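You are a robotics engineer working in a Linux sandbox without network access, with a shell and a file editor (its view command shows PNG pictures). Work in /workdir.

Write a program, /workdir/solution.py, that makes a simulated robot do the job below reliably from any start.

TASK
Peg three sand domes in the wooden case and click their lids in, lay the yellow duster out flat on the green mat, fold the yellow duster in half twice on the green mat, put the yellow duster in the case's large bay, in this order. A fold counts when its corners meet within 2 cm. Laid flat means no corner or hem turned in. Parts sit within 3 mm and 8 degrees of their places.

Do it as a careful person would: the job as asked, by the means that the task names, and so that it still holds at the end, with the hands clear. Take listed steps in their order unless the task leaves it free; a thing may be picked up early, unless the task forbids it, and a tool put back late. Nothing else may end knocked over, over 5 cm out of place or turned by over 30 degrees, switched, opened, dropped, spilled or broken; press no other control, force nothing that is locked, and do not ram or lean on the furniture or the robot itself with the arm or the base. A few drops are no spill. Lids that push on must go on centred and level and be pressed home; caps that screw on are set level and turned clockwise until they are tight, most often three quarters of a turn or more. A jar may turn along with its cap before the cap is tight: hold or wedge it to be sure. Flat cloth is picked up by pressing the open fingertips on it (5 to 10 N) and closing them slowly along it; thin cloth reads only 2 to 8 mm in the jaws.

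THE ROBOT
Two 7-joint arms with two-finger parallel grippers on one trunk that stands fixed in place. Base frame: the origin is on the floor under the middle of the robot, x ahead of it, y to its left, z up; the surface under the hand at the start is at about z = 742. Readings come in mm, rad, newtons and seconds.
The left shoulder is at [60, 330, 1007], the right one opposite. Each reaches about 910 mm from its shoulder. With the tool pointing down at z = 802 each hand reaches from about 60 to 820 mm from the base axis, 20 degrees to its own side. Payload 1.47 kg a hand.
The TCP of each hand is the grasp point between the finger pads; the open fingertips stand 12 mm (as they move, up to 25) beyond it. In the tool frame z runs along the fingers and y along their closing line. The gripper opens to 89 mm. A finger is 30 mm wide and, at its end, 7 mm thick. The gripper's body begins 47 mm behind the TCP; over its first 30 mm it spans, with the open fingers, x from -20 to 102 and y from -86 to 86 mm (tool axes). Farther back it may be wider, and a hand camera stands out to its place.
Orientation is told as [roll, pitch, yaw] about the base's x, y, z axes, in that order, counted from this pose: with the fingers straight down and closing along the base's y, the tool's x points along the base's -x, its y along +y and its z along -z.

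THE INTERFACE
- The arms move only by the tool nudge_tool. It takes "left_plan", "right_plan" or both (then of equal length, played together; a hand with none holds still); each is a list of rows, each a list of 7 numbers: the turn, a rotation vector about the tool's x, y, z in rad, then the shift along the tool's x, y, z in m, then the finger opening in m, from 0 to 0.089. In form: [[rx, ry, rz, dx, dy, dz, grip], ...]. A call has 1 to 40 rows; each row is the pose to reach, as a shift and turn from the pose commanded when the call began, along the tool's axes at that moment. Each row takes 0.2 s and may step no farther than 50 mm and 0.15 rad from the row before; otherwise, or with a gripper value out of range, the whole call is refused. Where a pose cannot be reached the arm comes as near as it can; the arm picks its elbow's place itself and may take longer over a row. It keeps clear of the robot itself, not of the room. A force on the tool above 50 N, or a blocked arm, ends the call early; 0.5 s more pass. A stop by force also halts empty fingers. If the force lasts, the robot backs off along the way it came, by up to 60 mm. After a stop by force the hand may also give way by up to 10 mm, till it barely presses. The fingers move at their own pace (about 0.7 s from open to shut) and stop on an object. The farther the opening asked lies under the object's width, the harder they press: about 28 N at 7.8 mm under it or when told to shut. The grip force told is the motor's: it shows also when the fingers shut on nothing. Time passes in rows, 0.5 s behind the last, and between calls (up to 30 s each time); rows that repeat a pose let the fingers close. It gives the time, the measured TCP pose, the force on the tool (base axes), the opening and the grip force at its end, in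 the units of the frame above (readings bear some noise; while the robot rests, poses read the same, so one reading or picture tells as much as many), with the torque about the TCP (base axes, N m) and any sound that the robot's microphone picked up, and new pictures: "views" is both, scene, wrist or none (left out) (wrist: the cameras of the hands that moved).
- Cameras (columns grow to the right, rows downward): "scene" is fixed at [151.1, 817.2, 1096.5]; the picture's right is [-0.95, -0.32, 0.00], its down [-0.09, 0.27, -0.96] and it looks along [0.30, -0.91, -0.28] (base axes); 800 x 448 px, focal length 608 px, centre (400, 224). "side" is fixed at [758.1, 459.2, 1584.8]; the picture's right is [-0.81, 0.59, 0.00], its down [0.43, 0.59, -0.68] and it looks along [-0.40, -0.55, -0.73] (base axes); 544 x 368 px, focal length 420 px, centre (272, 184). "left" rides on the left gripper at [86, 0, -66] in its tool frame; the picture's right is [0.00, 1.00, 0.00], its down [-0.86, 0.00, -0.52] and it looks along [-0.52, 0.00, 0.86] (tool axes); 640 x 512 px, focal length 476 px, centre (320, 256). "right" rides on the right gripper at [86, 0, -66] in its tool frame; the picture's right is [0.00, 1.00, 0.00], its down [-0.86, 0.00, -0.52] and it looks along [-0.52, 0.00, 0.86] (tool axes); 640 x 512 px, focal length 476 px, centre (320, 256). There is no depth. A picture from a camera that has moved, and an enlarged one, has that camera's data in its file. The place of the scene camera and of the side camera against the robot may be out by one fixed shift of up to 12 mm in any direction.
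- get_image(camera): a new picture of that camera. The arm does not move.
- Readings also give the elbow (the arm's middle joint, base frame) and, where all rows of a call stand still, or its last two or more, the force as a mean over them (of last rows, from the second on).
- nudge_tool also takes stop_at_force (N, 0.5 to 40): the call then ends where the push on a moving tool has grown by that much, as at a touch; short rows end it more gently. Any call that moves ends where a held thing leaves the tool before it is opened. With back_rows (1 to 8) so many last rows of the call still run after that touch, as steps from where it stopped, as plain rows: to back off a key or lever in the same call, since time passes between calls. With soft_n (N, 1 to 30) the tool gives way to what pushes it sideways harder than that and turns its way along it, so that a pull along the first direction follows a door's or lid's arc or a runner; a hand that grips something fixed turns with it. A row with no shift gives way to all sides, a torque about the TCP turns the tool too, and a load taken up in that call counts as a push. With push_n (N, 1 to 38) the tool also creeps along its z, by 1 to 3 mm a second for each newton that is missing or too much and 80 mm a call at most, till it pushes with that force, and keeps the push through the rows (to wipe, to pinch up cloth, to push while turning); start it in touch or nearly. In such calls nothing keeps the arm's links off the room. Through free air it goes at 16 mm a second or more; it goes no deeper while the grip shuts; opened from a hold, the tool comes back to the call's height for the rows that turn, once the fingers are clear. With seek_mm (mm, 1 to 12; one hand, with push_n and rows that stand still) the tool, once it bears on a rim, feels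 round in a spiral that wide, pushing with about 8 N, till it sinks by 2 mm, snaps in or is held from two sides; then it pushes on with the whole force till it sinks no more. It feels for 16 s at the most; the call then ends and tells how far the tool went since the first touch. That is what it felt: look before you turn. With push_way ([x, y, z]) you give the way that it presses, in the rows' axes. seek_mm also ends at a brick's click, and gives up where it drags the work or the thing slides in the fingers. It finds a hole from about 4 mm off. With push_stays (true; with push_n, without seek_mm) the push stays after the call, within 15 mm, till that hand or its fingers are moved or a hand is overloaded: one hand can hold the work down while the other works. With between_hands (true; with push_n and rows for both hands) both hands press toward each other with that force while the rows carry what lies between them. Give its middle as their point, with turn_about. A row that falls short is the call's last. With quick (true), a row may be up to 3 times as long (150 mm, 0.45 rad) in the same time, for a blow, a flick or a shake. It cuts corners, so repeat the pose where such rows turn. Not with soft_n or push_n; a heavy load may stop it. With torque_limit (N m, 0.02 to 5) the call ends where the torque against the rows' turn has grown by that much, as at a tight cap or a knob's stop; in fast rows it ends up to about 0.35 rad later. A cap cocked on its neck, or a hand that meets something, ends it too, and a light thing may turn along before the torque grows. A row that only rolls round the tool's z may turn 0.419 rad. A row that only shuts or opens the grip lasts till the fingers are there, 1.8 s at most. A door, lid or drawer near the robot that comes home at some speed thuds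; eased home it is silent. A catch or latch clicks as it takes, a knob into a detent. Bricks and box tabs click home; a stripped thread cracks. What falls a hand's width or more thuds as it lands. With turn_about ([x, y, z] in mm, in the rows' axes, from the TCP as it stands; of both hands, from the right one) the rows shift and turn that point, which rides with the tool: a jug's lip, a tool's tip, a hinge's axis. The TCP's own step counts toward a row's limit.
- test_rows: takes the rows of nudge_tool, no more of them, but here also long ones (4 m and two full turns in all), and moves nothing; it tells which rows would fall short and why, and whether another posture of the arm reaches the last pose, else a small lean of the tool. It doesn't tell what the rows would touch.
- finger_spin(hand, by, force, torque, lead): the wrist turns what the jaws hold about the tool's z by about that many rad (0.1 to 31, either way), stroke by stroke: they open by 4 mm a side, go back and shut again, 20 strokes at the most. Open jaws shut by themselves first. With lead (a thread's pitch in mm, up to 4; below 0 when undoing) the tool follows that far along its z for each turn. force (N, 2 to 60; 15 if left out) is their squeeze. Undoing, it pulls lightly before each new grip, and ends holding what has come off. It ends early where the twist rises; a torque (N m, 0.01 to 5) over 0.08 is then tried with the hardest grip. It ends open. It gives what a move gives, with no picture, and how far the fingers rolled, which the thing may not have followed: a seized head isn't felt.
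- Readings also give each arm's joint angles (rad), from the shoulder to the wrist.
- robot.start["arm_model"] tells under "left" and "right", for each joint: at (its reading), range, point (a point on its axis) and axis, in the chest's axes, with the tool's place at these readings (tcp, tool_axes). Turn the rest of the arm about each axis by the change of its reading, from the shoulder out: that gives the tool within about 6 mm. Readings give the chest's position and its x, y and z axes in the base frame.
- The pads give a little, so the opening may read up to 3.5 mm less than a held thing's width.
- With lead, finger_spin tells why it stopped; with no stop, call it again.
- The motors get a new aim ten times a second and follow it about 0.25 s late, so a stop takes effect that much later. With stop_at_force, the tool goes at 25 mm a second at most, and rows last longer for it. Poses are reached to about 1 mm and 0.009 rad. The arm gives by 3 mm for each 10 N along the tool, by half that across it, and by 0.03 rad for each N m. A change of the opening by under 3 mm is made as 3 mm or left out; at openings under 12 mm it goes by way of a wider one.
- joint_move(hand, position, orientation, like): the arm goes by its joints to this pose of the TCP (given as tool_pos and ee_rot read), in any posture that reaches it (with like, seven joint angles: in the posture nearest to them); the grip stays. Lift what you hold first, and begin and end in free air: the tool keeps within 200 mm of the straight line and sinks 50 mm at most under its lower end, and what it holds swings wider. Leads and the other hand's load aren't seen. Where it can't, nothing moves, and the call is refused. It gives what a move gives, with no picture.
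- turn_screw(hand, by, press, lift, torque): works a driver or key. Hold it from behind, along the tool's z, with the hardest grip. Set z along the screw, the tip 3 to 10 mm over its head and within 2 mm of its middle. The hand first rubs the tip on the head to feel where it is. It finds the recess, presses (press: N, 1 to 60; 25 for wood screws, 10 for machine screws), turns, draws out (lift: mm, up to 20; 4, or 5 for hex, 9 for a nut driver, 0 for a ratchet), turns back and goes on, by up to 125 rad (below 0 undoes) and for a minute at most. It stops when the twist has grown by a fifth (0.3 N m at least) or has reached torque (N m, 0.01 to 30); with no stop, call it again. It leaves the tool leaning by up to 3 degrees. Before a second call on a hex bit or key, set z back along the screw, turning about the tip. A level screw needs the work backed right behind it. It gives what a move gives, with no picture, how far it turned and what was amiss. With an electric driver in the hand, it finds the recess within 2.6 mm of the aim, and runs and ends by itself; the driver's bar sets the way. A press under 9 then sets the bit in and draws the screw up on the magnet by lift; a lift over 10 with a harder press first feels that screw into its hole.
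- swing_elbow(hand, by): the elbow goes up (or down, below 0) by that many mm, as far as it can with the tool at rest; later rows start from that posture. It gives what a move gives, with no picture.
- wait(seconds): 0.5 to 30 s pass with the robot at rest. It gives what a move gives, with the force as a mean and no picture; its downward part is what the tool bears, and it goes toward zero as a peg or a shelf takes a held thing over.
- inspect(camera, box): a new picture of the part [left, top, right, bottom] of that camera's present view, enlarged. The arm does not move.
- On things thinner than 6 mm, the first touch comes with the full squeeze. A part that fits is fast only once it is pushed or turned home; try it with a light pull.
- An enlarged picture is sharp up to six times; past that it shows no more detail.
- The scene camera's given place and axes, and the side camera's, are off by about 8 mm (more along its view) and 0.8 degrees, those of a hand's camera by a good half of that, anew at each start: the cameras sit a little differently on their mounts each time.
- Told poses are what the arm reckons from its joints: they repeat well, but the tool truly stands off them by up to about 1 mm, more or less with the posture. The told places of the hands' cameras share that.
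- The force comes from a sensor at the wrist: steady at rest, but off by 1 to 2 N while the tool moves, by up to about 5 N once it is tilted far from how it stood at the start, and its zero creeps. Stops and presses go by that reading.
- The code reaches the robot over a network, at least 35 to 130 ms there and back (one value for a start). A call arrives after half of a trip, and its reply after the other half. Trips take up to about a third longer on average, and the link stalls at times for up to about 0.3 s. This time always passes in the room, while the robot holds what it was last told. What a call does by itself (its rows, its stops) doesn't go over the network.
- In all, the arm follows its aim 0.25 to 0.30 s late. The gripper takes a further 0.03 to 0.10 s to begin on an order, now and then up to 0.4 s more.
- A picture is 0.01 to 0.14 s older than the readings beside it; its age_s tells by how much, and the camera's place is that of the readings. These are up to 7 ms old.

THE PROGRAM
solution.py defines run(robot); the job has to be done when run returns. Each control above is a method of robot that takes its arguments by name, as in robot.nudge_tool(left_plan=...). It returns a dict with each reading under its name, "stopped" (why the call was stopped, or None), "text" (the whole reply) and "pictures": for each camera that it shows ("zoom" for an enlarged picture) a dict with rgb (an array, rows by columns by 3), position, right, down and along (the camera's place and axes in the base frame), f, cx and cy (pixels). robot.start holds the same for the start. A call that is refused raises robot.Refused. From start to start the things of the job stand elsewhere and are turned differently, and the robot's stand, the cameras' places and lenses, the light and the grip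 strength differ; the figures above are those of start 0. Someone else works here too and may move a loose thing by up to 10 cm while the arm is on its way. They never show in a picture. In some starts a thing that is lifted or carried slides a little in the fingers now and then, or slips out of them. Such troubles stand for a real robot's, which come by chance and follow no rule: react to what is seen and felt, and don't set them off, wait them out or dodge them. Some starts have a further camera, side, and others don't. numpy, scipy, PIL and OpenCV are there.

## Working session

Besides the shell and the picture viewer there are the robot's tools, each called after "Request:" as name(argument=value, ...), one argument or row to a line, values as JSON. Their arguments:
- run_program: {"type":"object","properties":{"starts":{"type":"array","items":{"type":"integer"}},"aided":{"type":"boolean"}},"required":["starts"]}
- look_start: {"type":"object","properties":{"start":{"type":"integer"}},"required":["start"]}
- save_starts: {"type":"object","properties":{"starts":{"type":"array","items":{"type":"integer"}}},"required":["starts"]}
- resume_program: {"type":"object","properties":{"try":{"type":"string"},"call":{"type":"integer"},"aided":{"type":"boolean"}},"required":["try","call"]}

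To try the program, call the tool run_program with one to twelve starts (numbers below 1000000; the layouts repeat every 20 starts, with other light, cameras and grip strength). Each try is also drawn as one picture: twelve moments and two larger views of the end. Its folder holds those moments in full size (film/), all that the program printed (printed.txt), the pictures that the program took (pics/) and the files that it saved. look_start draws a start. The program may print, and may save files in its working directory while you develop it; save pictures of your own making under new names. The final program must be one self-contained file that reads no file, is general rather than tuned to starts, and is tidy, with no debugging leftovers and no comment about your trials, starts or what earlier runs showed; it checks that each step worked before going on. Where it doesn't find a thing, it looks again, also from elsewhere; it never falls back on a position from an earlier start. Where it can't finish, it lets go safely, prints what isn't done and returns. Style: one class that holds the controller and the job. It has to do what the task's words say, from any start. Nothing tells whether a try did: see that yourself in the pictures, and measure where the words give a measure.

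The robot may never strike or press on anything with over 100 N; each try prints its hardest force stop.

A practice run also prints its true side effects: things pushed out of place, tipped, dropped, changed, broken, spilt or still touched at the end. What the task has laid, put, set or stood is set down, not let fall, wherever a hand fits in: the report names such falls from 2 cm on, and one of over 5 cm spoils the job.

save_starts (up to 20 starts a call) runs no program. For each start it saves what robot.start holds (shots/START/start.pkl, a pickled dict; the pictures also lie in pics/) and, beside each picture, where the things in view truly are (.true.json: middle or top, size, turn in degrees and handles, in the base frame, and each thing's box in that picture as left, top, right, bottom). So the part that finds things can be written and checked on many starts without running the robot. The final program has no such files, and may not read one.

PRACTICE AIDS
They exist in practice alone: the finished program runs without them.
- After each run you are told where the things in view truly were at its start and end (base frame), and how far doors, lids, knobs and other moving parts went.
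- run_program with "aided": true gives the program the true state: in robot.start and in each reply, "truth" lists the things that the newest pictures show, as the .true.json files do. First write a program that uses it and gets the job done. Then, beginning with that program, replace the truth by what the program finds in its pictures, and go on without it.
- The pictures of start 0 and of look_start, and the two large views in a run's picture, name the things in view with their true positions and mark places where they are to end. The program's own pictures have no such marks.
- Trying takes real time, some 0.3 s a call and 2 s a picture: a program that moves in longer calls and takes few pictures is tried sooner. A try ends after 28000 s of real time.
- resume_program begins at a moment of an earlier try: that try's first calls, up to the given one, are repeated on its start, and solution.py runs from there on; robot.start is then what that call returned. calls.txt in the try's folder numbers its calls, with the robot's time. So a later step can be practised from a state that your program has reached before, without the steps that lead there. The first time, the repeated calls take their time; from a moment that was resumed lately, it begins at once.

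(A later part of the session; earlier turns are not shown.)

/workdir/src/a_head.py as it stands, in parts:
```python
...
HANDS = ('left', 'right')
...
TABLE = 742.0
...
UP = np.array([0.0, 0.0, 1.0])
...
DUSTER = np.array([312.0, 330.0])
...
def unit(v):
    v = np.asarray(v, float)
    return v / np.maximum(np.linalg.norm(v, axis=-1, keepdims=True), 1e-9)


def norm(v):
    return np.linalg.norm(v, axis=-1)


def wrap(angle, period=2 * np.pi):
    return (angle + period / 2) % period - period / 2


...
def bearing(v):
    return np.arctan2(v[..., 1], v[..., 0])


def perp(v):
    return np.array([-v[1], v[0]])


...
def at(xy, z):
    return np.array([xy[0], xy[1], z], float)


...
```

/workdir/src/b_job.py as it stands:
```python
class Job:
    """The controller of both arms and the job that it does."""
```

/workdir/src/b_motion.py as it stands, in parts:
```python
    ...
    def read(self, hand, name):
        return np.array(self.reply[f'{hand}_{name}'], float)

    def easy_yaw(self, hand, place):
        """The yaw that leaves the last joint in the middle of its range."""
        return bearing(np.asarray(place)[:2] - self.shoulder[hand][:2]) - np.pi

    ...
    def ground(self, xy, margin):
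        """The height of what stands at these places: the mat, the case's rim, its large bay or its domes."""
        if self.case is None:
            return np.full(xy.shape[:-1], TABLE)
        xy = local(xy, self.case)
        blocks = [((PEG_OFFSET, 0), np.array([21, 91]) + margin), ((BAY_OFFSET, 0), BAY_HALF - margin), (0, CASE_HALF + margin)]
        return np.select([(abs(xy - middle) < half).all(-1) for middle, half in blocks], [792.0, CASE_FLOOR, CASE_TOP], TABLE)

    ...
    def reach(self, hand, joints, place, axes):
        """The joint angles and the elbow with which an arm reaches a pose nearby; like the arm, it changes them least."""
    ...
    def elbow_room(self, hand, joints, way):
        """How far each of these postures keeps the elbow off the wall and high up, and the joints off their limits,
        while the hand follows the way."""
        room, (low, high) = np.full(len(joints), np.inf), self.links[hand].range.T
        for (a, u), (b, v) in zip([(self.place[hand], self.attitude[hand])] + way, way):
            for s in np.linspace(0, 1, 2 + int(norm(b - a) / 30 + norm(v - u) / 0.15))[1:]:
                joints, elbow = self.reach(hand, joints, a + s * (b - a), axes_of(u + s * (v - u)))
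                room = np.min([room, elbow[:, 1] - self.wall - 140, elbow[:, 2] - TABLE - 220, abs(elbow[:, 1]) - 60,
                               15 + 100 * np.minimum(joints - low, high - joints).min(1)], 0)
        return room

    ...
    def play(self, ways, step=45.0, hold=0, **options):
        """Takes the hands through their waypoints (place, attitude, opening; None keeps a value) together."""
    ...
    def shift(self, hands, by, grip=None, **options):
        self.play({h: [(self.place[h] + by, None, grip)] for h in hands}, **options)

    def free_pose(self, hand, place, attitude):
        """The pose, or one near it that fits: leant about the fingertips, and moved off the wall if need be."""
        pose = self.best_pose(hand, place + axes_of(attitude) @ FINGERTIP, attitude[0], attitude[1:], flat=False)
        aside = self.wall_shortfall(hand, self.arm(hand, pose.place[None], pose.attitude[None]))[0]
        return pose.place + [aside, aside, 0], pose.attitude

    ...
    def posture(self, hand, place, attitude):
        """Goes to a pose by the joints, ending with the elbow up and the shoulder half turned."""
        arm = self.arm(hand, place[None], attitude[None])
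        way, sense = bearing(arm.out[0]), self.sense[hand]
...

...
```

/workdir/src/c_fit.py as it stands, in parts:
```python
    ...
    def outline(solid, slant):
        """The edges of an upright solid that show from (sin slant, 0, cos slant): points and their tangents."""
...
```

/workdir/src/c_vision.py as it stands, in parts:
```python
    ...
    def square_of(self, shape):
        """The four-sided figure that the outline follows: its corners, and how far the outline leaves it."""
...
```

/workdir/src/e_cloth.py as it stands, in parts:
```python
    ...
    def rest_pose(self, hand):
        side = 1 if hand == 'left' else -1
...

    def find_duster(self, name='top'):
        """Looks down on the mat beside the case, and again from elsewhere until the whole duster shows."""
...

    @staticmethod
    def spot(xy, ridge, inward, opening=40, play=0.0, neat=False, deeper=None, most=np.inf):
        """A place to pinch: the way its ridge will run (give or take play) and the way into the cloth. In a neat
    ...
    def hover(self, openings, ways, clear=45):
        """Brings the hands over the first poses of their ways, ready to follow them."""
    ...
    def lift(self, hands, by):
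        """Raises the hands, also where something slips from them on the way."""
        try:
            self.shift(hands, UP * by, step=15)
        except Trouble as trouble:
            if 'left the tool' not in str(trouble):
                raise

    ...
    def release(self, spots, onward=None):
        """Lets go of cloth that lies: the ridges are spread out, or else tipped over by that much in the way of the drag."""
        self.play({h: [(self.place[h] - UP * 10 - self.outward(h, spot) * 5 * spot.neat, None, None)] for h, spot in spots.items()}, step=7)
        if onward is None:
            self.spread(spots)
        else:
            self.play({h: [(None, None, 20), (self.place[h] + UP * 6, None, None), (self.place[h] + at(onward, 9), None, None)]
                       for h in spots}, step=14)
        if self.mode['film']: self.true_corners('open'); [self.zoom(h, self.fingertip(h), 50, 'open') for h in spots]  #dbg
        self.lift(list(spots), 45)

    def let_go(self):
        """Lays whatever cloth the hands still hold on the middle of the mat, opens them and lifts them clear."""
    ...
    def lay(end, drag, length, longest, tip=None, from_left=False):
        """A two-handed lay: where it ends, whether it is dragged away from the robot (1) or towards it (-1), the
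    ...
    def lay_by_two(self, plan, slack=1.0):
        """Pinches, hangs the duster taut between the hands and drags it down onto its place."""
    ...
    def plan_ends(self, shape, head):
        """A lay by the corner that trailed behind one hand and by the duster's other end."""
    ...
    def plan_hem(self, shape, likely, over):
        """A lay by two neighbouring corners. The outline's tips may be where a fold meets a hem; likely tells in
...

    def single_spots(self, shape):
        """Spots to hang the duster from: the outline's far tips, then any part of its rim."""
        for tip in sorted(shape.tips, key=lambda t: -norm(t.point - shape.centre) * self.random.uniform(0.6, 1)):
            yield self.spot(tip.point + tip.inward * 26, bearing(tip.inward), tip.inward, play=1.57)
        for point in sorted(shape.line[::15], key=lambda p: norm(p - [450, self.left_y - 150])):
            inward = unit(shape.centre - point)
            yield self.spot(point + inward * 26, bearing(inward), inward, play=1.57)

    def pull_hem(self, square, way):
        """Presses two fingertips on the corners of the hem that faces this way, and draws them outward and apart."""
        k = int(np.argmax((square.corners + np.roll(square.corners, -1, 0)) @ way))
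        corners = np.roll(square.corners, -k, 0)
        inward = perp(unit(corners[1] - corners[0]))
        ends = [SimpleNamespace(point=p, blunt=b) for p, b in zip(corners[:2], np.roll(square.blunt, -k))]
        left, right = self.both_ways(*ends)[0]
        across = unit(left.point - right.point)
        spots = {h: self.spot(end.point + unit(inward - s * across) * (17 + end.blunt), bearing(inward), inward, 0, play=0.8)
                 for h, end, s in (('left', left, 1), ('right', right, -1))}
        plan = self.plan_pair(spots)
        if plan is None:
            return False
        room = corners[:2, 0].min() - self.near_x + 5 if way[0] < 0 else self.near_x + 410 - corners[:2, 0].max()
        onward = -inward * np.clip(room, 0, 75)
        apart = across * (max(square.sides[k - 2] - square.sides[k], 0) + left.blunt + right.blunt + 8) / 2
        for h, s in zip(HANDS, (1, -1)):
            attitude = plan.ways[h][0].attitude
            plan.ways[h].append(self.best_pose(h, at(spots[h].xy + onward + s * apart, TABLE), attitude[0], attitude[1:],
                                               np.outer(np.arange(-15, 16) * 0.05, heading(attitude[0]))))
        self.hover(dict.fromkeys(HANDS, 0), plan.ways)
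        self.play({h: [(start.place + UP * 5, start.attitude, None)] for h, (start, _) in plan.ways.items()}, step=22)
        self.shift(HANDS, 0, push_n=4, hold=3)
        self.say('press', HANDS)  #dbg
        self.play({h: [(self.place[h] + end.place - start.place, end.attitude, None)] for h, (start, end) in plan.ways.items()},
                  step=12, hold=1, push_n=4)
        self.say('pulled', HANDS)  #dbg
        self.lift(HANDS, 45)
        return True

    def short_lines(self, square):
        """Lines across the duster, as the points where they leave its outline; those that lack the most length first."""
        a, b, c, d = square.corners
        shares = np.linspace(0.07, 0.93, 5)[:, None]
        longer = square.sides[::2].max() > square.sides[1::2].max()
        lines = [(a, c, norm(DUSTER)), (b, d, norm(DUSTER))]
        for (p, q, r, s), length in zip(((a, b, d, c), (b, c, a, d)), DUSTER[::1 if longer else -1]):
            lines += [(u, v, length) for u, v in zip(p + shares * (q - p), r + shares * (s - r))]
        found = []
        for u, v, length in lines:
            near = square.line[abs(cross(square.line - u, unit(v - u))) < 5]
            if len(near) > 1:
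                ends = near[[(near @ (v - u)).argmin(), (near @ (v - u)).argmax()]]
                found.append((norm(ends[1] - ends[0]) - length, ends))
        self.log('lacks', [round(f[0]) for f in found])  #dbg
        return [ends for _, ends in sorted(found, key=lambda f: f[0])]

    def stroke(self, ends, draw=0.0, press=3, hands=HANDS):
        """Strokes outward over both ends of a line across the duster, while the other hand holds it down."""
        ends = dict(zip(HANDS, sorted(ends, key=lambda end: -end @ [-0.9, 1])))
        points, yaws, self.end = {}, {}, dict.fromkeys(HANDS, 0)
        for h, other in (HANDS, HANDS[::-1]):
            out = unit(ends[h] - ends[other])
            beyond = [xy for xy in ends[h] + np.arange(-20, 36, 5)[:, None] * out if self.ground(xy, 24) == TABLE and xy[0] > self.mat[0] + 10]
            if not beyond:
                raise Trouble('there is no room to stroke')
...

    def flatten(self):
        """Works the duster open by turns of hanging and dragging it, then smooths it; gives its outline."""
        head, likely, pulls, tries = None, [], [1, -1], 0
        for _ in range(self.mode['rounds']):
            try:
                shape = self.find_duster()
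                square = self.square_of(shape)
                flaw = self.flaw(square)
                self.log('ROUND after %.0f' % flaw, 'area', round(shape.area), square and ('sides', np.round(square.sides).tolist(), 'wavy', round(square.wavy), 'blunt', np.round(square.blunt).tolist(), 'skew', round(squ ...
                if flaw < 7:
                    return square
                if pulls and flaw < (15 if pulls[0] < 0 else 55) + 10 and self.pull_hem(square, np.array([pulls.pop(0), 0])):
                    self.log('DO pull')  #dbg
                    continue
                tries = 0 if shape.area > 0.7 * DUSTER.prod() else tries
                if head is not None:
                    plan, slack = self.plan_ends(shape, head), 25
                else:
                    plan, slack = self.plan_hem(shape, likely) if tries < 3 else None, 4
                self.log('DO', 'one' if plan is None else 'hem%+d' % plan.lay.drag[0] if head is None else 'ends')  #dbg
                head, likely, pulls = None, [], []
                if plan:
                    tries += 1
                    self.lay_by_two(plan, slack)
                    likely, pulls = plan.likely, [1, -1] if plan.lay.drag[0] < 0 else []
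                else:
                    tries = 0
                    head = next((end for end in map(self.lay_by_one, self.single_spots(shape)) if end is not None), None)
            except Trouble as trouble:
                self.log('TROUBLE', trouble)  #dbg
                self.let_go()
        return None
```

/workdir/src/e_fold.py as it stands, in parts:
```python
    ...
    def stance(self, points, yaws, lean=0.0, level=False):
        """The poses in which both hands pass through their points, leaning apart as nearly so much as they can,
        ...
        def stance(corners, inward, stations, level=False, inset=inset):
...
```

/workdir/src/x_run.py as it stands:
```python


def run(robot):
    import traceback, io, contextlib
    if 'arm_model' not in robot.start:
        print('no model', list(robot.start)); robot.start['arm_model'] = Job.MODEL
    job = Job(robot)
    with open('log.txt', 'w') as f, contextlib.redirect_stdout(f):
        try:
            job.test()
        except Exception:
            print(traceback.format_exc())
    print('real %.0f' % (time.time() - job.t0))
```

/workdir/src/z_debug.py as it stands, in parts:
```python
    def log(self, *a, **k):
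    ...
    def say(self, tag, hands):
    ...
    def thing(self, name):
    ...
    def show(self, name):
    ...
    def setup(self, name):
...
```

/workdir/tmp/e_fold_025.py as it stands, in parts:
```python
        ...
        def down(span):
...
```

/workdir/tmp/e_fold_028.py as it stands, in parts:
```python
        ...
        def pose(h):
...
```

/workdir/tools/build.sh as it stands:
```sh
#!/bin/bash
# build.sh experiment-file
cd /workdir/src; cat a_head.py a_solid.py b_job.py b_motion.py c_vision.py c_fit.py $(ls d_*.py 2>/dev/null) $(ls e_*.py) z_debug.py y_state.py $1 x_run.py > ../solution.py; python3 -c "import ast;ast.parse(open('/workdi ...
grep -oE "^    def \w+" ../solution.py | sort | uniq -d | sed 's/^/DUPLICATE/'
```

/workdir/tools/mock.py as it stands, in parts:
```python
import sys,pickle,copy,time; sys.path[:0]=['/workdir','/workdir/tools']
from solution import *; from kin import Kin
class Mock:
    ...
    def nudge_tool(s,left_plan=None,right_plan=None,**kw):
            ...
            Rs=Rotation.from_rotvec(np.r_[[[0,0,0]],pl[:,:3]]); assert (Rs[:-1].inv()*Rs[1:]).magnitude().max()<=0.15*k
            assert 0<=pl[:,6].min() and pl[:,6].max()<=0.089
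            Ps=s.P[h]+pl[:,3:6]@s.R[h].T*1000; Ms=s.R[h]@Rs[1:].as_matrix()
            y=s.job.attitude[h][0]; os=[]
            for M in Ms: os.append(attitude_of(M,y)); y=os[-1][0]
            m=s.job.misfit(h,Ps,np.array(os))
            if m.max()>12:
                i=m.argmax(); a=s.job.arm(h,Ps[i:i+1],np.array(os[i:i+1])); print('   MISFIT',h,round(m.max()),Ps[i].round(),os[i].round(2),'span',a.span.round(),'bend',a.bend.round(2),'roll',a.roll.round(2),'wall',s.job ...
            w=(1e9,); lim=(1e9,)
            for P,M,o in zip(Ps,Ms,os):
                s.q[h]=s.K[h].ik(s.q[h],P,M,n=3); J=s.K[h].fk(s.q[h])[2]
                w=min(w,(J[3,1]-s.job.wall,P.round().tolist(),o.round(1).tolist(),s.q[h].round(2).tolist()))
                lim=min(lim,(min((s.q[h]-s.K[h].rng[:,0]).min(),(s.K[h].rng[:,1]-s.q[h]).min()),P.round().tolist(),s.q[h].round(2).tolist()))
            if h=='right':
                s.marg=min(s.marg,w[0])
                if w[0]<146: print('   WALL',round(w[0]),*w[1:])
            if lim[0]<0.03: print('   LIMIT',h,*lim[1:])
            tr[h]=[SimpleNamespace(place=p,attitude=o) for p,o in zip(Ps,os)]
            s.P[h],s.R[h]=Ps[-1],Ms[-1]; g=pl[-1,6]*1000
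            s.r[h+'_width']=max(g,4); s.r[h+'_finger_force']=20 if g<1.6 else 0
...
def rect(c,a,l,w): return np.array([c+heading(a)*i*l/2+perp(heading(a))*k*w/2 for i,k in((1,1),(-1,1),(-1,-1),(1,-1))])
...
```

View /workdir/tmp/a.png

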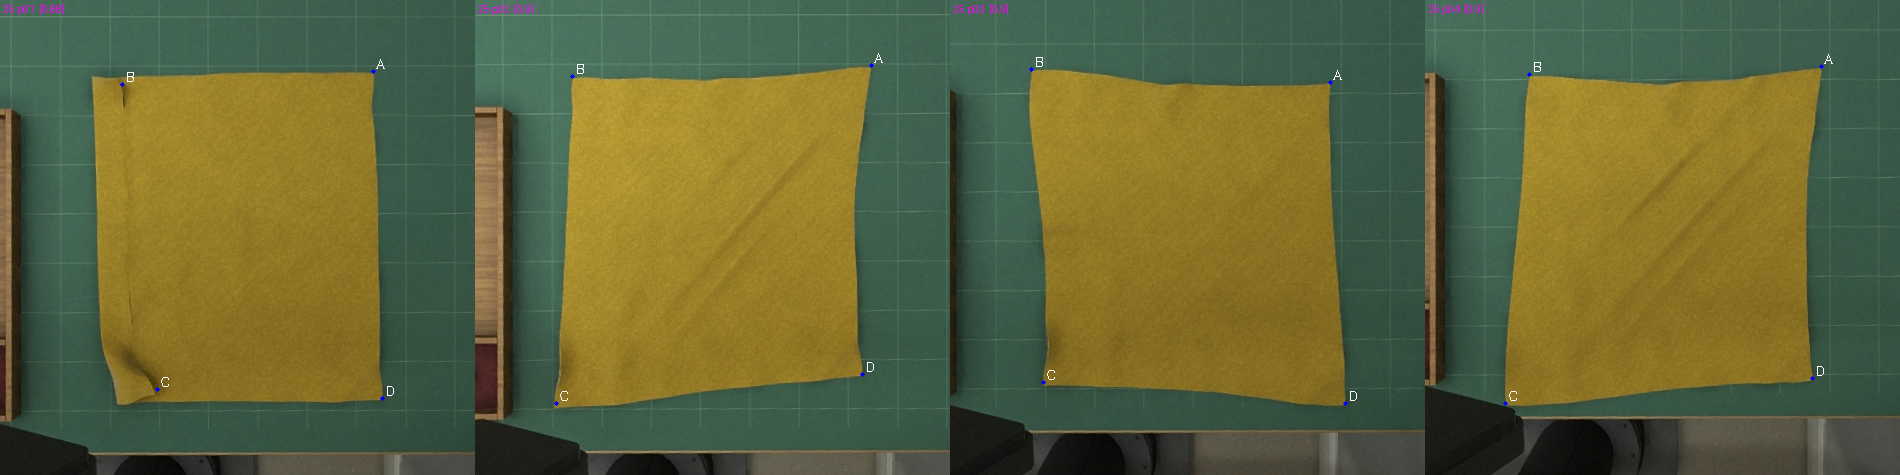

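```bash
cd /workdir; python3 - <<'EOF'
p='src/e_cloth.py'; s=open(p).read()
def rep(a,b):
    global s
    assert s.count(a)==1,a
    s=s.replace(a,b)
rep(s[s.index("    def stroke(self"):s.index("    @staticmethod\n    def flaw")], '''    def stroke_ways(self, ends):
        """The hands' poses from within the duster out over both ends of a line; None if there is no room for them."""
        ends = dict(zip(HANDS, sorted(ends, key=lambda end: -end @ [-0.9, 1])))
        points, yaws, self.end = {}, {}, dict.fromkeys(HANDS, 0)
        for h, other in (HANDS, HANDS[::-1]):
            out, easy = unit(ends[h] - ends[other]), self.easy_yaw(h, ends[h])
            beyond = [xy for xy in ends[h] + np.arange(-20, 46, 5)[:, None] * out if self.ground(xy, 24) == TABLE and xy[0] > self.mat[0] + 10]
            if not beyond:
                return None
            points[h] = np.array([at(xy, TABLE + z) for xy, z in zip([ends[h] - 60 * out, beyond[-1]] * 2, (2.5, 1.5, 80, 40))])
            yaws[h] = easy + wrap(bearing(perp(out)) - easy, np.pi)
        try:
            return self.stance(points, yaws)
        except Trouble:
            return None

    def stroke(self, square):
        """Brushes outward over both ends of the duster's shortest line, to open what is turned in on top there.
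        Each time the other hand holds the duster down. Tells whether there was such a line."""
        ways = next(filter(None, map(self.stroke_ways, self.short_lines(square))), None)
        if ways is None:
            return False
        self.hover(dict.fromkeys(HANDS, 0), ways)
        for h, other in (HANDS, HANDS[::-1]):
            self.play({g: [(way[0].place + UP * z, None, None) for z in (40, 3)] for g, way in ways.items()}, step=25, hold=1)
            self.shift([other], -UP * 3, push_n=6, hold=2)
            self.say('held', HANDS)  #dbg
            self.play({h: [(pose.place, None, None) for pose in ways[h][:2]]}, step=12, hold=1)
            self.say('stroked', HANDS)  #dbg
            self.lift(HANDS, 40)
        return True

''')
rep("        return [ends for _, ends in sorted(found, key=lambda f: f[0])]","        return [ends for lack, ends in sorted(found, key=lambda f: -f[0]) if lack > 8]")
rep("found.append((norm(ends[1] - ends[0]) - length, ends))","found.append((length - norm(ends[1] - ends[0]), ends))")
rep("for u, v, length in lines:","for u, v, length in lines:")
rep("lines = [(a, c, norm(DUSTER)), (b, d, norm(DUSTER))]","lines = [(a, c, norm(c - a) + 3), (b, d, norm(d - b) + 3)]")
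rep(s[s.index("    def single_spots"):s.index("    def pull_hem")],'''    def single_spots(self, shape, anywhere):
        """Spots to hang the duster from: the outline's far tips, unless anywhere will do, then any part of its rim."""
        for tip in sorted(shape.tips, key=lambda t: -norm(t.point - shape.centre) * self.random.uniform(0.6, 1)) * (not anywhere):
            yield self.spot(tip.point + tip.inward * 26, bearing(tip.inward), tip.inward, play=1.57)
        for point in self.random.permutation(shape.line[::15]):
            inward = unit(shape.centre - point)
            yield self.spot(point + inward * 26, bearing(inward), inward, play=1.57)

''')
rep("def pull_hem(self, square, way):","def pull_hem(self, square, way):")
rep('''        """Presses two fingertips on the corners of the hem that faces this way, and draws them outward and apart."""
        k = int(np.argmax((square.corners + np.roll(square.corners, -1, 0)) @ way))''','''        """Presses two fingertips on the corners of the far hem (way 1) or the near one (-1), and draws them outward
        and apart. Tells whether they were in reach."""
        k = int(np.argmax((square.corners + np.roll(square.corners, -1, 0))[:, 0] * way))''')
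rep("if way[0] < 0 else","if way < 0 else")
rep(s[s.index("    def flatten(self)"):],'''    def flatten(self):
        """Works the duster open by turns of hanging and dragging it, then smooths it; gives its outline. What stays
        turned in is underneath, and comes on top when the duster is turned over."""
        head, likely, chores, before = None, [], [], np.inf
        hangs = closed_lays = open_lays = 0
        for turn in range(self.mode['rounds']):
            try:
                shape = self.find_duster()
                square = self.square_of(shape)
                flaw = self.flaw(square)
                self.log('ROUND after %.0f' % flaw, 'area', round(shape.area), square and ('sides', np.round(square.sides).tolist(), 'wavy', round(square.wavy), 'blunt', np.round(square.blunt).tolist(), 'skew', round(square.skew)))  #dbg
                if flaw < 7 + min(open_lays + 2 * (not chores), 4):
                    return square
                if chores[:1] == ['again'] and flaw > before - 3:
                    chores = [chore for chore in chores if chore != 'again']
                done, before = False, flaw
                while chores and flaw < 65 and not done:
                    chore = chores.pop(0)
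                    done = self.stroke(square) if chore in ('stroke', 'again') else (chore > 0 or flaw < 25) and self.pull_hem(square, chore)
                if done:
                    self.log('DO', chore)  #dbg
                    continue
                closed_lays = 0 if shape.area > 0.7 * DUSTER.prod() else closed_lays
                open_lays = open_lays + 1 if flaw < 45 else 0
                if head is not None:
                    plan, slack = self.plan_ends(shape, head), 25
                else:
                    plan, slack = self.plan_hem(shape, likely, open_lays % 3 == self.mode['over']) if closed_lays < 2 else None, 4
                self.log('DO', 'one' if plan is None else 'hem%+d' % plan.lay.drag[0] + ' over' * bool(plan.lay.tip) if head is None else 'ends')  #dbg
                hem, head, likely, chores = head is None, None, [], []
                if plan:
                    closed_lays += hem
                    self.lay_by_two(plan, slack)
                    likely, strokes = plan.likely, ['stroke', 'again', 'again']
                    chores = strokes + [1, -1] if plan.lay.tip else [1] + strokes + [-1] if plan.lay.drag[0] < 0 else []
                else:
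                    hangs, closed_lays = hangs + 1, 0
                    head = next((end for end in map(self.lay_by_one, self.single_spots(shape, hangs % 2 == 0)) if end is not None), None)
            except Trouble as trouble:
                self.log('TROUBLE', trouble)  #dbg
                self.let_go()
        return None
''')
open(p,'w').write(s)
EOF
cat > src/x_stroke.py <<'EOF'

    MODE = dict(film=False, rounds=7, over=1, grips2=[(20, 66), (24, 74), (28, 82)], grips4=[(26, 76), (30, 84), (36, 88)], inset4=44, drift=0.35, ends=(-1, -1), lean4=0.4, one=False)

    def test(self):
        self.setup('021_start30')
        self.mode = dict(self.MODE)
        if not self.flatten(): self.show('top')
EOF
tools/build.sh x_stroke.py
cat > tools/mockflat.py <<'EOF'
import sys; sys.path[:0]=['/workdir','/workdir/tools']
from mock import *
import os; os.chdir('/workdir/tmp')
for k in map(int,sys.argv[1:]):
    m=Mock(k); j=Job(m); m.job=j; j.say=lambda *a:None; j.keep=lambda *a:None; j.cloth_truth=lambda:None; j.gaps=lambda *a:None; j.zoom=lambda *a:None; j.true_corners=lambda *a:None
    j.log=lambda *a,**k:(print(*a,**k) if a[0][:5] in os.environ.get('SHOW','DO TROUB').split() else None)
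    c=j.thing('wooden case')['centre']; x0=max(c[0]-166,330+0.5*max(0,c[1]-70)); yl=c[1]-170; o=np.array([x0,yl]); d=np.array(j.thing('yellow duster')['centre'][:2])
    j.case=np.r_[c[:2],0.]; j.mat=j.case[:2]-[191,660]; j.wall=j.mat[1]-30; j.near_x=x0; j.left_y=yl
    j.mode=dict(j.MODE,rounds=20,over=2)
    ear=lambda x:o+np.array([[310,-15],[25,-15],[0,-40],[0,-345],[310,-345]])+[x,0]
    m.polys=[d+np.array([[-130,0],[-30,-60],[90,-50],[130,10],[0,60]]), o+np.array([[80,-70],[40,-180],[290,-390],[150,-100]]),
      o+np.array([[5,10],[5,-400],[100,-380],[270,-170]]), o+np.array([[280,-20],[250,0],[10,0],[10,-325],[250,-325],[320,-250]]),
      *[ear(x) for x in (0,75,75,0,0,0,0,75,75,0,0,75,75,0)], rect(o+[160,-180],0,316,334)]
    print('=====',k,c); j.posture('left',*j.rest_pose('left')[:2]); j.posture('right',*j.rest_pose('right')[:2]); t=time.time()
    print(bool(j.flatten()),'cpu',time.time()-t,'margin',m.marg)
EOF
python3 tools/mockflat.py 10 6 15 2>&1 | cut -c1-150 | awk '/^DO/{printf "%s; ",$0; next}{print}' | head -40; sed -n 90,93p runs/021_start30/calls.txt
```

```text
===== 10 [490.0, 150.0, 754.0]
DO one; DO ends; DO hem+1; DO hem-1; DO 1; DO stroke; DO -1; DO hem+1; DO hem+1 over;    MISFIT left 45 [705. -58. 780.] [-5.37 -0.   -0.05] span [670.] bend [1.35] roll [1.71] wall [0.] {}
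   MISFIT left 48 [705. -58. 825.] [-5.37 -0.   -0.05] span [673.] bend [1.42] roll [1.71] wall [0.] {}
   LIMIT left [705.0, -58.0, 825.0] [-2.49, 5.21, 8.15, 7.73, -1.91, -3.17, 0.62]
   MISFIT left 823 [705. -58. 826.] [ 6.9   0.   -0.05] span [672.] bend [1.41] roll [-10.56] wall [0.] {'quick': True}
   LIMIT left [705.0, -58.0, 826.0] [-2.57, 4.67, 6.54, 0.33, 9.2, -4.46, 10.53]
   LIMIT left [499.0, 399.0, 1025.0] [-3.68, 4.33, 6.06, 1.88, 10.62, -3.37, 0.79]
DO stroke; DO 1; DO -1; DO hem-1; DO 1;    LIMIT left [420.0, -92.0, 815.0] [0.32, 19.41, -12.83, 28.39, -58.73, 37.41, 19.96]
   MISFIT left 2082 [420. -92. 810.] [19.61  0.    0.  ] span [481.] bend [0.79] roll [-23.62] wall [0.] {}
   LIMIT left [420.0, -92.0, 810.0] [7.1, 14.11, -6.95, 31.37, -52.74, 29.78, 26.75]
   MISFIT left 2083 [348. -16. 768.] [19.61  0.    0.  ] span [374.] bend [0.53] roll [-23.63] wall [0.] {}
   LIMIT left [348.0, -16.0, 768.0] [6.88, 14.54, -6.97, 30.55, -52.75, 29.55, 27.02]
   MISFIT left 2083 [348. -16. 782.] [19.61  0.    0.  ] span [375.] bend [0.56] roll [-23.63] wall [0.] {}
   LIMIT left [348.0, -16.0, 782.0] [6.88, 14.51, -6.96, 30.55, -52.75, 29.52, 27.02]
   MISFIT left 2083 [362. -31. 809.] [19.61  0.    0.  ] span [398.] bend [0.66] roll [-23.63] wall [0.] {}
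   LIMIT left [420.0, -92.0, 810.0] [7.1, 14.11, -6.95, 31.37, -52.73, 29.78, 26.75]
   MISFIT left 2082 [420. -92. 770.] [19.61  0.    0.  ] span [479.] bend [0.7] roll [-23.62] wall [0.] {'push_n': 6}
   LIMIT left [420.0, -92.0, 770.0] [7.1, 14.19, -6.96, 31.34, -52.73, 29.83, 26.75]
   MISFIT left 2082 [420. -92. 783.] [19.61  0.    0.  ] span [479.] bend [0.73] roll [-23.62] wall [0.] {}
   LIMIT left [420.0, -92.0, 810.0] [7.1, 14.11, -6.95, 31.37, -52.73, 29.78, 26.75]
DO stroke;    MISFIT left 2048 [422. -87. 819.] [19.61 -0.08 -0.24] span [452.] bend [0.62] roll [-23.28] wall [0.] {'quick': True}
   LIMIT left [442.0, 180.0, 934.0] [5.69, 14.56, -6.95, 29.94, -51.84, 29.89, 15.9]
   MISFIT left 804 [442. 187. 936.] [ 8.66  0.33 -0.95] span [281.] bend [0.32] roll [-10.84] wall [0.] {'quick': True}
   LIMIT left [480.0, 440.0, 1040.0] [5.72, 13.75, -7.42, 30.88, -52.01, 29.3, 3.41]
   LIMIT left [480.0, 440.0, 1040.0] [5.72, 13.75, -7.42, 30.88, -52.01, 29.3, 3.41]
DO -1; DO hem+1; DO hem+1 over;    MISFIT left 45 [705. -58. 780.] [-5.37 -0.   -0.05] span [670.] bend [1.35] roll [1.71] wall [0.] {}
   LIMIT left [705.0, -58.0, 780.0] [-6.28, 9.02, 6.66, -2.79, 12.01, 5.09, -46.26]
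   MISFIT left 48 [705. -58. 825.] [-5.37 -0.   -0.05] span [673.] bend [1.42] roll [1.71] wall [0.] {}
   LIMIT left [705.0, -58.0, 810.0] [-23.29, -31.07, 20.87, -6.73, 34.1, 23.9, -70.28]
   MISFIT left 6820 [705. -58. 825.] [-7.418e+01  0.000e+00 -5.000e-02] span [673.] bend [1.42] roll [70.52] wall [0.] {'quick': True}
   LIMIT left [704.0, -58.0, 830.0] [-54.77, -15.24, -78.2, 8.43, -39.31, -82.4, -217.28]
   MISFIT left 5592 [704. -58. 831.] [-6.2e+01  4.0e-02 -6.0e-02] span [664.] bend [1.39] roll [58.33] wall [0.] {'quick': True}
   LIMIT left [704.0, -58.0, 833.0] [-128.17, 31.36, -183.12, -223.37, -55.45, 2.29, -124.14]
   MISFIT left 4365 [703. -57. 837.] [-49.82   0.07  -0.07] span [655.] bend [1.36] roll [46.15] wall [0.] {'quick': True}
   LIMIT left [703.0, -57.0, 838.0] [-110.69, 110.0, -127.75, -168.92, -202.67, 58.39, -176.75]
   MISFIT left 3138 [702. -57. 843.] [-37.65   0.11  -0.08] span [646.] bend [1.24] roll [33.97] wall [0.] {'quick': True}
   LIMIT left [701.0, -57.0, 849.0] [-109.05, 136.67, -155.82, -168.95, -180.35, 58.17, -166.91]
   MISFIT left 1911 [701. -57. 849.] [-25.47   0.14  -0.09] span [638.] bend [1.13] roll [21.78] wall [0.] {'quick': True}
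   LIMIT left [701.0, -57.0, 855.0] [-108.96, 136.75, -155.6, -168.83, -180.58, 58.06, -154.79]
   MISFIT left 683 [701. -57. 855.] [-13.29   0.18  -0.09] span [629.] bend [1.04] roll [9.59] wall [0.] {'quick': True}
90 194.3 s nudge_tool
91 195.7 s nudge_tool
92 198.6 s nudge_tool
93 198.7 s get_image
```

```bash
cd /workdir; python3 - <<'EOF'
p='src/e_cloth.py'; s=open(p).read()
def rep(a,b):
    global s
    assert s.count(a)==1,a
    s=s.replace(a,b)
rep('''            self.play({h: [(None, None, 20), (self.place[h] + UP * 6, None, None), (self.place[h] + at(onward, 9), None, None)]
                       for h in spots}, step=14)''','''            self.play({h: [(None, None, 20), (self.place[h] + UP * 6, None, None),
                           (*self.free_pose(h, self.place[h] + at(onward, 9), self.attitude[h]), None)] for h in spots}, step=14)''')
rep('''            self.shift(hands, UP * by, step=15)
''','''            self.play({h: [(*self.free_pose(h, self.place[h] + UP * by, self.attitude[h]), None)] if by > 30
                       else [(self.place[h] + UP * by, None, None)] for h in hands}, step=15)
''')
open(p,'w').write(s)
EOF
tools/build.sh x_stroke.py; python3 tools/mockflat.py 10 6 15 2>&1 | cut -c1-150 | awk '/^DO/{printf "%s; ",$0; next}{print}' | head -20
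```

```text
===== 10 [490.0, 150.0, 754.0]
DO one; DO ends; DO hem+1; DO hem-1; DO 1; DO stroke; DO -1; DO hem+1; DO hem+1 over; DO stroke; DO 1; DO -1; DO hem-1; DO 1;    LIMIT left [430.0, -3.0, 882.0] [2.96, 11.81, 1.78, 5.11, 5.1, 10.91, -9.78]
   MISFIT left 1128 [420. -92. 810.] [-18.09   0.     0.  ] span [481.] bend [0.79] roll [14.08] wall [0.] {}
   LIMIT left [420.0, -92.0, 810.0] [3.94, 11.05, 1.9, 6.23, 4.38, 10.92, -10.96]
   MISFIT left 1128 [420. -92. 770.] [-18.09   0.     0.  ] span [479.] bend [0.7] roll [14.08] wall [0.] {}
   LIMIT left [420.0, -92.0, 770.0] [3.93, 10.98, 1.9, 6.21, 4.38, 10.98, -10.95]
   MISFIT left 1105 [345. -17. 772.] [-18.09   0.11   0.02] span [361.] bend [0.45] roll [13.85] wall [0.] {}
   LIMIT left [336.0, -18.0, 787.0] [3.74, 10.88, 1.63, 5.14, 4.04, 10.81, -10.13]
   MISFIT left 1131 [420. -92. 772.] [-18.09   0.9    0.15] span [419.] bend [0.09] roll [13.67] wall [0.] {}
   LIMIT left [420.0, -92.0, 809.0] [3.99, 10.94, 1.45, 5.62, 3.87, 10.98, -10.23]
   MISFIT left 1134 [420. -92. 769.] [-18.09   0.9    0.15] span [420.] bend [0.09] roll [13.67] wall [0.] {'push_n': 6}
   LIMIT left [420.0, -92.0, 769.0] [4.01, 10.86, 1.42, 5.65, 3.85, 11.03, -10.18]
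   MISFIT left 1121 [420. -92. 782.] [-18.09   0.93   0.17] span [419.] bend [0.12] roll [13.66] wall [0.] {}
   LIMIT left [419.0, -93.0, 807.0] [4.05, 10.91, 1.39, 5.67, 3.81, 10.96, -10.2]
DO stroke;    MISFIT left 1000 [419. -92. 860.] [-18.09   1.     0.15] span [429.] bend [0.26] roll [12.8] wall [0.] {'quick': True}
   LIMIT left [419.0, -92.0, 860.0] [4.14, 11.27, 0.74, 5.56, 4.53, 11.09, -16.4]
   MISFIT left 445 [437. 108. 923.] [-12.24   0.92   0.33] span [306.] bend [0.25] roll [7.25] wall [0.] {'quick': True}
   LIMIT left [438.0, 118.0, 926.0] [3.47, 11.51, 1.15, 4.89, 4.4, 10.89, -10.34]
DO -1; DO hem+1; DO hem+1 over; True cpu 27.28564739227295 margin 158.08721734424273
===== 6 [440.0, 0.0, 754.0]
```

```bash
cd /workdir; cat tools/kin.py | head -40; sed -i 's/^            if lim\[0\]<0.03: print(.   LIMIT.,h,\*lim\[1:\])/            if lim[0]<0.03:\n                print("   LIMIT",h,*lim[1:])\n                if os.environ.get("TRACE"): print(*trace,sep="\\n"); sys.exit()/; s/^            w=(1e9,); lim=(1e9,)/            w=(1e9,); lim=(1e9,); trace=[s.q[h].round(2).tolist()]/; s/^                w=min(w,(J/                trace.append((P.round().tolist(),o.round(2).tolist(),s.q[h].round(2).tolist()))\n                w=min(w,(J/; s/^import sys,pickle/import os,sys,pickle/' tools/mock.py; TRACE=1 python3 tools/mockflat.py 10 2>&1 | cut -c1-150 | tail -22
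```

```text
import numpy as np
from scipy.spatial.transform import Rotation as Ro
class Kin:
    def __init__(s,start,h):
        m=start['arm_model'][h]; s.q0=np.array(m['at']); s.P=np.array(m['point'])+start['chest position']; s.A=np.array(m['axis']); s.tcp=np.array(m['tcp'])+start['chest position']; s.R0=np.array(m['tool_axes']).T; s.rng=np.array(m['range'])
        s.A/=np.linalg.norm(s.A,axis=1,keepdims=True)
    def fk(s,q):
        R=np.eye(3); t=np.zeros(3); P=[];A=[]
        for p,a,d in zip(s.P,s.A,q-s.q0):
            P.append(R@p+t); A.append(R@a); r=Ro.from_rotvec(a*d).as_matrix(); t=t+R@(p-r@p); R=R@r
        return R@s.tcp+t,R@s.R0,np.array(P),np.array(A)
    def ik(s,q,p,R,W=np.ones(7),n=4):
        q=q.copy()
        for _ in range(n):
            x,Rx,P,A=s.fk(q); J=np.r_[np.cross(A,x-P).T/1000,A.T]*W
            e=np.r_[(p-x)/1000,Ro.from_matrix(R@Rx.T).as_rotvec()]
            q+=W*(J.T@np.linalg.solve(J@J.T+1e-6*np.eye(6),e))
        return q
    def near(s,like,p,R):
        q=like.copy(); x,Rx,_,_=s.fk(q); rv=Ro.from_matrix(R@Rx.T).as_rotvec()
        for u in np.linspace(0.1,1,10): q=s.ik(q,x+u*(p-x),Ro.from_rotvec(rv*u).as_matrix()@Rx)
        return q
  File "/workdir/solution.py", line 1659, in flatten
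    done = self.stroke(square) if chore in ('stroke', 'again') else (chore > 0 or flaw < 25) and self.pull_hem(square, chore)
           ~~~~~~~~~~~^^^^^^^^
  File "/workdir/solution.py", line 1623, in stroke
    self.hover(dict.fromkeys(HANDS, 0), ways)
    ~~~~~~~~~~^^^^^^^^^^^^^^^^^^^^^^^^^^^^^^^
  File "/workdir/solution.py", line 1278, in hover
    self.travel({h: (*self.free_pose(h, way[0].place + UP * clear, way[0].attitude), openings[h]) for h, way in ways.items()}, 850)
    ~~~~~~~~~~~^^^^^^^^^^^^^^^^^^^^^^^^^^^^^^^^^^^^^^^^^^^^^^^^^^^^^^^^^^^^^^^^^^^^^^^^^^^^^^^^^^^^^^^^^^^^^^^^^^^^^^^^^^^^^^^^^^^^
  File "/workdir/solution.py", line 415, in travel
    self.play(ways, quick=True, hold=1)
    ~~~~~~~~~^^^^^^^^^^^^^^^^^^^^^^^^^^
  File "/workdir/solution.py", line 363, in play
    self.nudge({h: poses[h][first:first + 40] for h in ways}, options)
    ~~~~~~~~~~^^^^^^^^^^^^^^^^^^^^^^^^^^^^^^^^^^^^^^^^^^^^^^^^^^^^^^^^
  File "/workdir/solution.py", line 375, in nudge
    self.reply = self.robot.nudge_tool(**plans, **options)
                 ~~~~~~~~~~~~~~~~~~~~~^^^^^^^^^^^^^^^^^^^^
  File "/workdir/tools/mock.py", line 42, in nudge_tool
    if os.environ.get("TRACE"): print(*trace,sep="\n"); sys.exit()
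       ^^^^^^^^^^
AttributeError: 'list' object has no attribute 'environ'
```

```bash
cd /workdir; sed -i 's/if os.environ.get("TRACE")/if __import__("os").environ.get("TRACE")/' tools/mock.py; TRACE=1 python3 tools/mockflat.py 10 2>&1 | cut -c1-150 | tail -16; wc -l solution.py; grep -c "" src/e_cloth.py
```

```text
   LIMIT left [430.0, -3.0, 882.0] [2.96, 11.81, 1.78, 5.11, 5.1, 10.91, -9.78]
[-1.32, -0.28, 0.95, 1.99, 0.23, 1.32, -0.2]
([475.0, 396.0, 1024.0], [-3.1, -0.0, 0.0], [-1.23, -0.35, 0.93, 2.08, 0.29, 1.3, -0.37])
([470.0, 351.0, 1008.0], [-3.32, -0.0, 0.0], [-1.13, -0.4, 0.93, 2.14, 0.34, 1.26, -0.52])
([465.0, 307.0, 993.0], [-3.54, -0.0, 0.0], [-1.03, -0.42, 0.95, 2.19, 0.36, 1.23, -0.65])
([460.0, 263.0, 977.0], [-3.76, -0.0, 0.0], [-0.94, -0.42, 0.99, 2.23, 0.38, 1.18, -0.77])
([455.0, 218.0, 961.0], [-3.98, -0.0, 0.0], [-0.87, -0.4, 1.04, 2.25, 0.38, 1.13, -0.88])
([450.0, 174.0, 945.0], [-4.2, -0.0, 0.0], [-0.83, -0.34, 1.12, 2.25, 0.35, 1.08, -0.96])
([445.0, 130.0, 929.0], [-4.42, -0.0, 0.0], [-0.83, -0.25, 1.25, 2.23, 0.28, 1.01, -1.02])
([440.0, 85.0, 913.0], [-4.64, -0.0, 0.0], [-1.06, -0.03, 1.62, 2.2, 0.03, 0.94, -0.95])
([435.0, 41.0, 898.0], [-4.86, -0.0, 0.0], [-1.69, 1.17, 1.97, 2.64, -1.51, -0.11, 0.25])
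([430.0, -3.0, 882.0], [-5.08, -0.0, 0.0], [2.96, 11.81, 1.78, 5.11, 5.1, 10.91, -9.78])
([425.0, -48.0, 866.0], [-5.3, -0.0, 0.0], [3.76, 11.25, 1.22, 5.96, 5.12, 10.86, -10.66])
([420.0, -92.0, 850.0], [-5.52, -0.0, 0.0], [3.97, 11.15, 1.2, 6.3, 5.08, 10.84, -10.99])
([420.0, -92.0, 815.0], [-5.52, -0.0, 0.0], [3.94, 11.1, 1.2, 6.24, 5.09, 10.9, -10.96])
([420.0, -92.0, 815.0], [-5.52, -0.0, 0.0], [3.94, 11.1, 1.2, 6.24, 5.09, 10.9, -10.96])
2060 solution.py
458
```

```bash
cd /workdir; python3 - <<'EOF'
p='src/b_motion.py'; s=open(p).read()
def rep(a,b):
    global s
    assert s.count(a)==1,a
    s=s.replace(a,b)
rep('''                               15 + 100 * np.minimum(joints - low, high - joints).min(1)], 0)''','''                               15 + 100 * np.minimum(joints - low, high - joints).min(1),
                               50 * np.hypot(joints[:, 1], np.cos(joints[:, 2]))], 0)''')
rep('''and the joints off their limits,
        while the hand follows the way."""''','''and the joints off their limits
        and off the shoulder's dead point, while the hand follows the way."""''')
open(p,'w').write(s)
EOF
tools/build.sh x_stroke.py; SHOW="DO TROUB elbow" python3 tools/mockflat.py 10 6 15 2>&1 | cut -c1-150 | awk '/^DO|^elbow/{printf "%s; ",$0; next}{print}' | head -20
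```

```text
===== 10 [490.0, 150.0, 754.0]
DO one; elbow right 2 [ 9. 38.]; DO ends; DO hem+1; elbow left 3 [ 6. 36.]; DO hem-1; elbow right -2 [ 9. 37.]; elbow left 2 [15. 34.]; DO 1; DO stroke; elbow left 3 [16. 37.]; DO -1; DO hem+1; elbow right 2 [13. 40.]; DO hem+1 over; elbow left 3 [11. 37.]; DO stroke; DO 1; elbow right -6 [-162.   37.]; elbow right -2 [10. 37.]; DO -1; DO hem-1; elbow right 2 [ 7. 37.]; elbow left 3 [14. 38.]; elbow right 3 [-27.  35.]; DO 1; DO stroke; elbow left 4 [-359.   38.]; DO -1; DO hem+1; elbow right 2 [18. 42.]; DO hem+1 over; elbow left 3 [ 9. 35.]; elbow right -2 [10. 38.]; True cpu 16.681398630142212 margin 153.89942544061205
===== 6 [440.0, 0.0, 754.0]
DO one; DO ends; DO hem+1; DO hem-1; elbow left 4 [11. 38.]; elbow right -3 [ 8. 36.]; DO 1; DO stroke; elbow left 4 [ 9. 39.]; DO -1; DO hem+1; DO hem+1 over; elbow left 3 [16. 35.]; DO stroke; elbow left 2 [ 7. 36.]; DO 1; elbow right -3 [10. 40.]; DO -1; elbow left 2 [13. 37.]; DO hem-1; DO 1; DO stroke; elbow left 5 [ 5. 39.]; DO -1; DO hem+1; DO hem+1 over; True cpu 17.602577686309814 margin 191.36304962513418
===== 15 [540.0, 200.0, 754.0]
DO one; elbow right 4 [-14.  40.]; DO ends; elbow right 3 [-19.  30.]; DO hem+1; elbow left 3 [ 8. 36.]; elbow right 3 [-8. 21.]; DO hem-1; elbow right -5 [ 4. 29.]; elbow right 2 [ 9. 15.]; elbow right 4 [-18.  39.]; DO 1; elbow left 4 [ 5. 38.]; DO stroke; elbow right -5 [ 5. 23.]; DO -1; elbow left 2 [17. 35.]; DO hem+1; elbow right 4 [-19.  40.]; DO hem+1 over; elbow right -6 [ 3. 29.]; elbow right 3 [-4. 21.]; elbow left 3 [16. 38.]; DO stroke; DO 1; elbow right -5 [-1. 22.]; elbow right -1 [14. 15.]; DO -1; elbow left 2 [18. 35.]; DO hem-1; elbow right 7 [-31.  37.]; elbow right 5 [-6. 26.];    GAP -7 [ 518. -291.  802.] [ 731. -301.  798.]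 {}
elbow left 3 [15. 38.]; elbow right 3 [-2. 39.]; DO 1; elbow left 3 [10. 37.]; DO stroke; elbow right -5 [ 4. 23.]; DO -1; DO hem+1; elbow right 4 [-6. 38.]; DO hem+1 over; elbow right -5 [ 7. 29.]; elbow right 2 [ 4. 19.]; True cpu 21.181599140167236 margin 160.3658913891423
```

Request:
resume_program(
  try="021_start30",
  call=92,
  aided=true,
)

```text
start 30: the program ran to its end; ended at 350 s after 79 calls; force stops 0; side effects: none; picture: runs/042_start30/film.png
truly, at the start (base frame, mm): collared sand dome middle [356.0, 420.0, 765.0], turned -86.0 degrees; collared sand dome middle [419.0, 390.0, 768.0], turned -152.0 degrees; collared sand dome middle [495.0, 363.0, 768.0], turned -95.0 degrees; cast lid middle [519.0, 317.0, 756.0], turned 47.0 degrees; cast lid middle [393.0, 318.0, 756.0], turned 170.0 degrees; cast lid middle [458.0, 290.0, 756.0], turned 87.0 degrees; yellow duster middle [649.0, -226.0, 763.0], its own corners [[624.0, -245.0, 743.0], [529.0, -251.0, 743.0], [751.0, -256.0, 787.0], [768.0, -246.0, 743.0]], 26% lying open; green mat top [691.0, 110.0, 742.0], turned -90.0 degrees; case's large bay top [527.0, 150.0, 748.0], turned -90.0 degrees; wooden case middle [490.0, 150.0, 754.0], turned -90.0 degrees; dome board middle [425.0, 344.0, 746.0], turned -95.0 degrees
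truly, at the end (base frame, mm): collared sand dome middle [356.0, 420.0, 765.0], turned -86.0 degrees; collared sand dome middle [419.0, 390.0, 768.0], turned -152.0 degrees; collared sand dome middle [495.0, 363.0, 768.0], turned -95.0 degrees; cast lid middle [519.0, 317.0, 756.0], turned 47.0 degrees; cast lid middle [393.0, 318.0, 756.0], turned 170.0 degrees; cast lid middle [458.0, 290.0, 756.0], turned 87.0 degrees; yellow duster middle [537.0, -227.0, 744.0], its own corners [[398.0, -41.0, 743.0], [701.0, -90.0, 757.0], [674.0, -412.0, 743.0], [376.0, -366.0, 761.0]], 99% lying open; green mat top [691.0, 110.0, 742.0], turned -90.0 degrees; case's large bay top [527.0, 150.0, 748.0], turned -90.0 degrees; dome board middle [425.0, 344.0, 746.0], turned -95.0 degrees; wooden case middle [490.0, 150.0, 754.0], turned -90.0 degrees
real 453
```

```bash
cd /workdir; grep -v "PIC\|cost\|astride\|joints off\|elbow" runs/042_start30/log.txt | grep "TRUE\|ROUND\|DO\|lacks\|held\|stroked\|TROUB" | cut -c1-215; python3 tools/seq.py 4 runs/042_start30
```

```text
 200.3   TRUE corners [[725, -1, 749], [446, -33, 743], [415, -332, 748], [705, -315, 743]] open 0.98 top 750.0 dist [280, 300, 290, 314, 453, 382]
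 200.3 ROUND after 23 area 102600 ('sides', [332.0, 312.0, 335.0, 309.0], 'wavy', 17, 'blunt', [25.0, 2.0, 14.0, 5.0], 'skew', 5)
 200.3 DO hem+1 over
 229.8   TRUE corners [[445, -45, 743], [685, -74, 744], [640, -355, 751], [498, -358, 755]] open 0.76 top 784.0 dist [241, 284, 142, 317, 366, 340]
 229.8 ROUND after 68 area 80828 ('sides', [339.0, 224.0, 317.0, 277.0], 'wavy', 14, 'blunt', [8.0, 16.0, 9.0, 17.0], 'skew', 14)
 229.8 DO hem-1
 274.8   TRUE corners [[367, -34, 743], [661, -84, 758], [638, -405, 743], [346, -352, 757]] open 0.99 top 758.0 dist [298, 322, 297, 319, 459, 413]
 274.8 ROUND after 12 area 104180 ('sides', [316.0, 336.0, 307.0, 335.0], 'wavy', 11, 'blunt', [14.0, 4.0, 11.0, 1.0], 'skew', 6)
 285.9 DO 1
 289.8   TRUE corners [[432, -47, 743], [733, -92, 756], [708, -417, 743], [416, -362, 757]] open 0.99 top 757.0 dist [304, 326, 297, 315, 461, 416]
 289.8 ROUND after 12 area 104269 ('sides', [312.0, 338.0, 312.0, 332.0], 'wavy', 10, 'blunt', [14.0, 1.0, 10.0, 2.0], 'skew', 6)
 289.8 lacks [27, 6, -4, -4, -5, -7, -10, -1, -1, 0, 0, -3]
 296.9 held l [463.0, -311.8, 773.6] o[-4.0, -0.3, -0.86] F[1.1, -0.1, -0.7] w0.0 ff18.8 | r [687.6, -142.6, 770.4] o[-4.0, 0.2, 0.7] F[-0.7, -0.7, 1.0] w0.0 ff19.8
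 299.8 stroked l [384.0, -380.9, 769.1] o[-4.0, -0.3, -0.86] F[0.9, -0.3, -1.0] w0.0 ff18.9 | r [687.6, -142.9, 770.0] o[-4.0, 0.2, 0.7] F[-1.3, -1.0, 0.9] w0.0 ff19.3
 304.9 held l [462.1, -318.5, 767.9] o[-4.01, -0.3, -0.86] F[0.8, 0.6, 3.3] w0.0 ff19.2 | r [687.3, -144.0, 775.0] o[-4.0, 0.2, 0.7] F[-1.5, -0.8, 1.0] w0.0 ff19.2
 307.8 stroked l [462.1, -318.5, 767.8] o[-4.01, -0.3, -0.86] F[0.8, 0.6, 3.5] w0.0 ff19.1 | r [767.0, -75.5, 771.6] o[-4.0, 0.2, 0.7] F[-1.5, -0.8, 0.7] w0.0 ff19.1
 309.2 DO stroke
 312.8   TRUE corners [[431, -49, 743], [734, -91, 757], [708, -417, 743], [412, -371, 759]] open 0.99 top 759.0 dist [306, 327, 299, 322, 460, 426]
 312.8 ROUND after 8 area 104551 ('sides', [311.0, 336.0, 312.0, 335.0], 'wavy', 6, 'blunt', [10.0, 1.0, 9.0, 2.0], 'skew', 4)
 312.8 lacks [21, 5, -7, -6, -5, -6, -9, -2, -1, 0, 0, -2]
 320.1 held l [458.9, -317.7, 774.0] o[-4.0, -0.3, -0.84] F[0.7, -0.4, -0.8] w0.0 ff20.6 | r [689.1, -141.1, 770.4] o[-3.99, 0.2, 0.7] F[-1.1, -1.0, 1.2] w0.0 ff20.1
 323.0 stroked l [379.4, -386.1, 769.7] o[-4.0, -0.3, -0.84] F[0.8, 0.0, -0.9] w0.0 ff21.2 | r [689.0, -141.4, 770.4] o[-3.99, 0.2, 0.7] F[-1.2, -1.0, 1.1] w0.0 ff19.8
 327.9 held l [457.8, -323.0, 767.5] o[-3.99, -0.3, -0.85] F[1.2, 1.3, 2.5] w0.0 ff21.2 | r [688.0, -142.9, 775.8] o[-3.99, 0.2, 0.7] F[-1.1, -0.8, 1.2] w0.0 ff20.4
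 330.8 stroked l [457.8, -323.0, 767.5] o[-3.99, -0.3, -0.85] F[1.6, 1.0, 2.6] w0.0 ff21.5 | r [767.7, -74.2, 771.0] o[-3.99, 0.2, 0.7] F[-1.4, -1.0, 1.3] w0.0 ff20.6
 332.1 DO again
 335.9   TRUE corners [[429, -50, 743], [733, -93, 757], [708, -417, 743], [410, -372, 759]] open 0.99 top 759.0 dist [307, 325, 301, 322, 461, 426]
 335.9 ROUND after 9 area 104322 ('sides', [314.0, 334.0, 312.0, 334.0], 'wavy', 7, 'blunt', [11.0, 1.0, 8.0, 2.0], 'skew', 4)
 346.1 DO -1
 349.8   TRUE corners [[398, -41, 743], [701, -90, 757], [674, -412, 743], [376, -366, 761]] open 0.99 top 761.0 dist [307, 323, 302, 326, 462, 426]
 349.8 ROUND after 6 area 104088 ('sides', [311.0, 332.0, 313.0, 336.0], 'wavy', 6, 'blunt', [8.0, 0.0, 8.0, 1.0], 'skew', 8)
```

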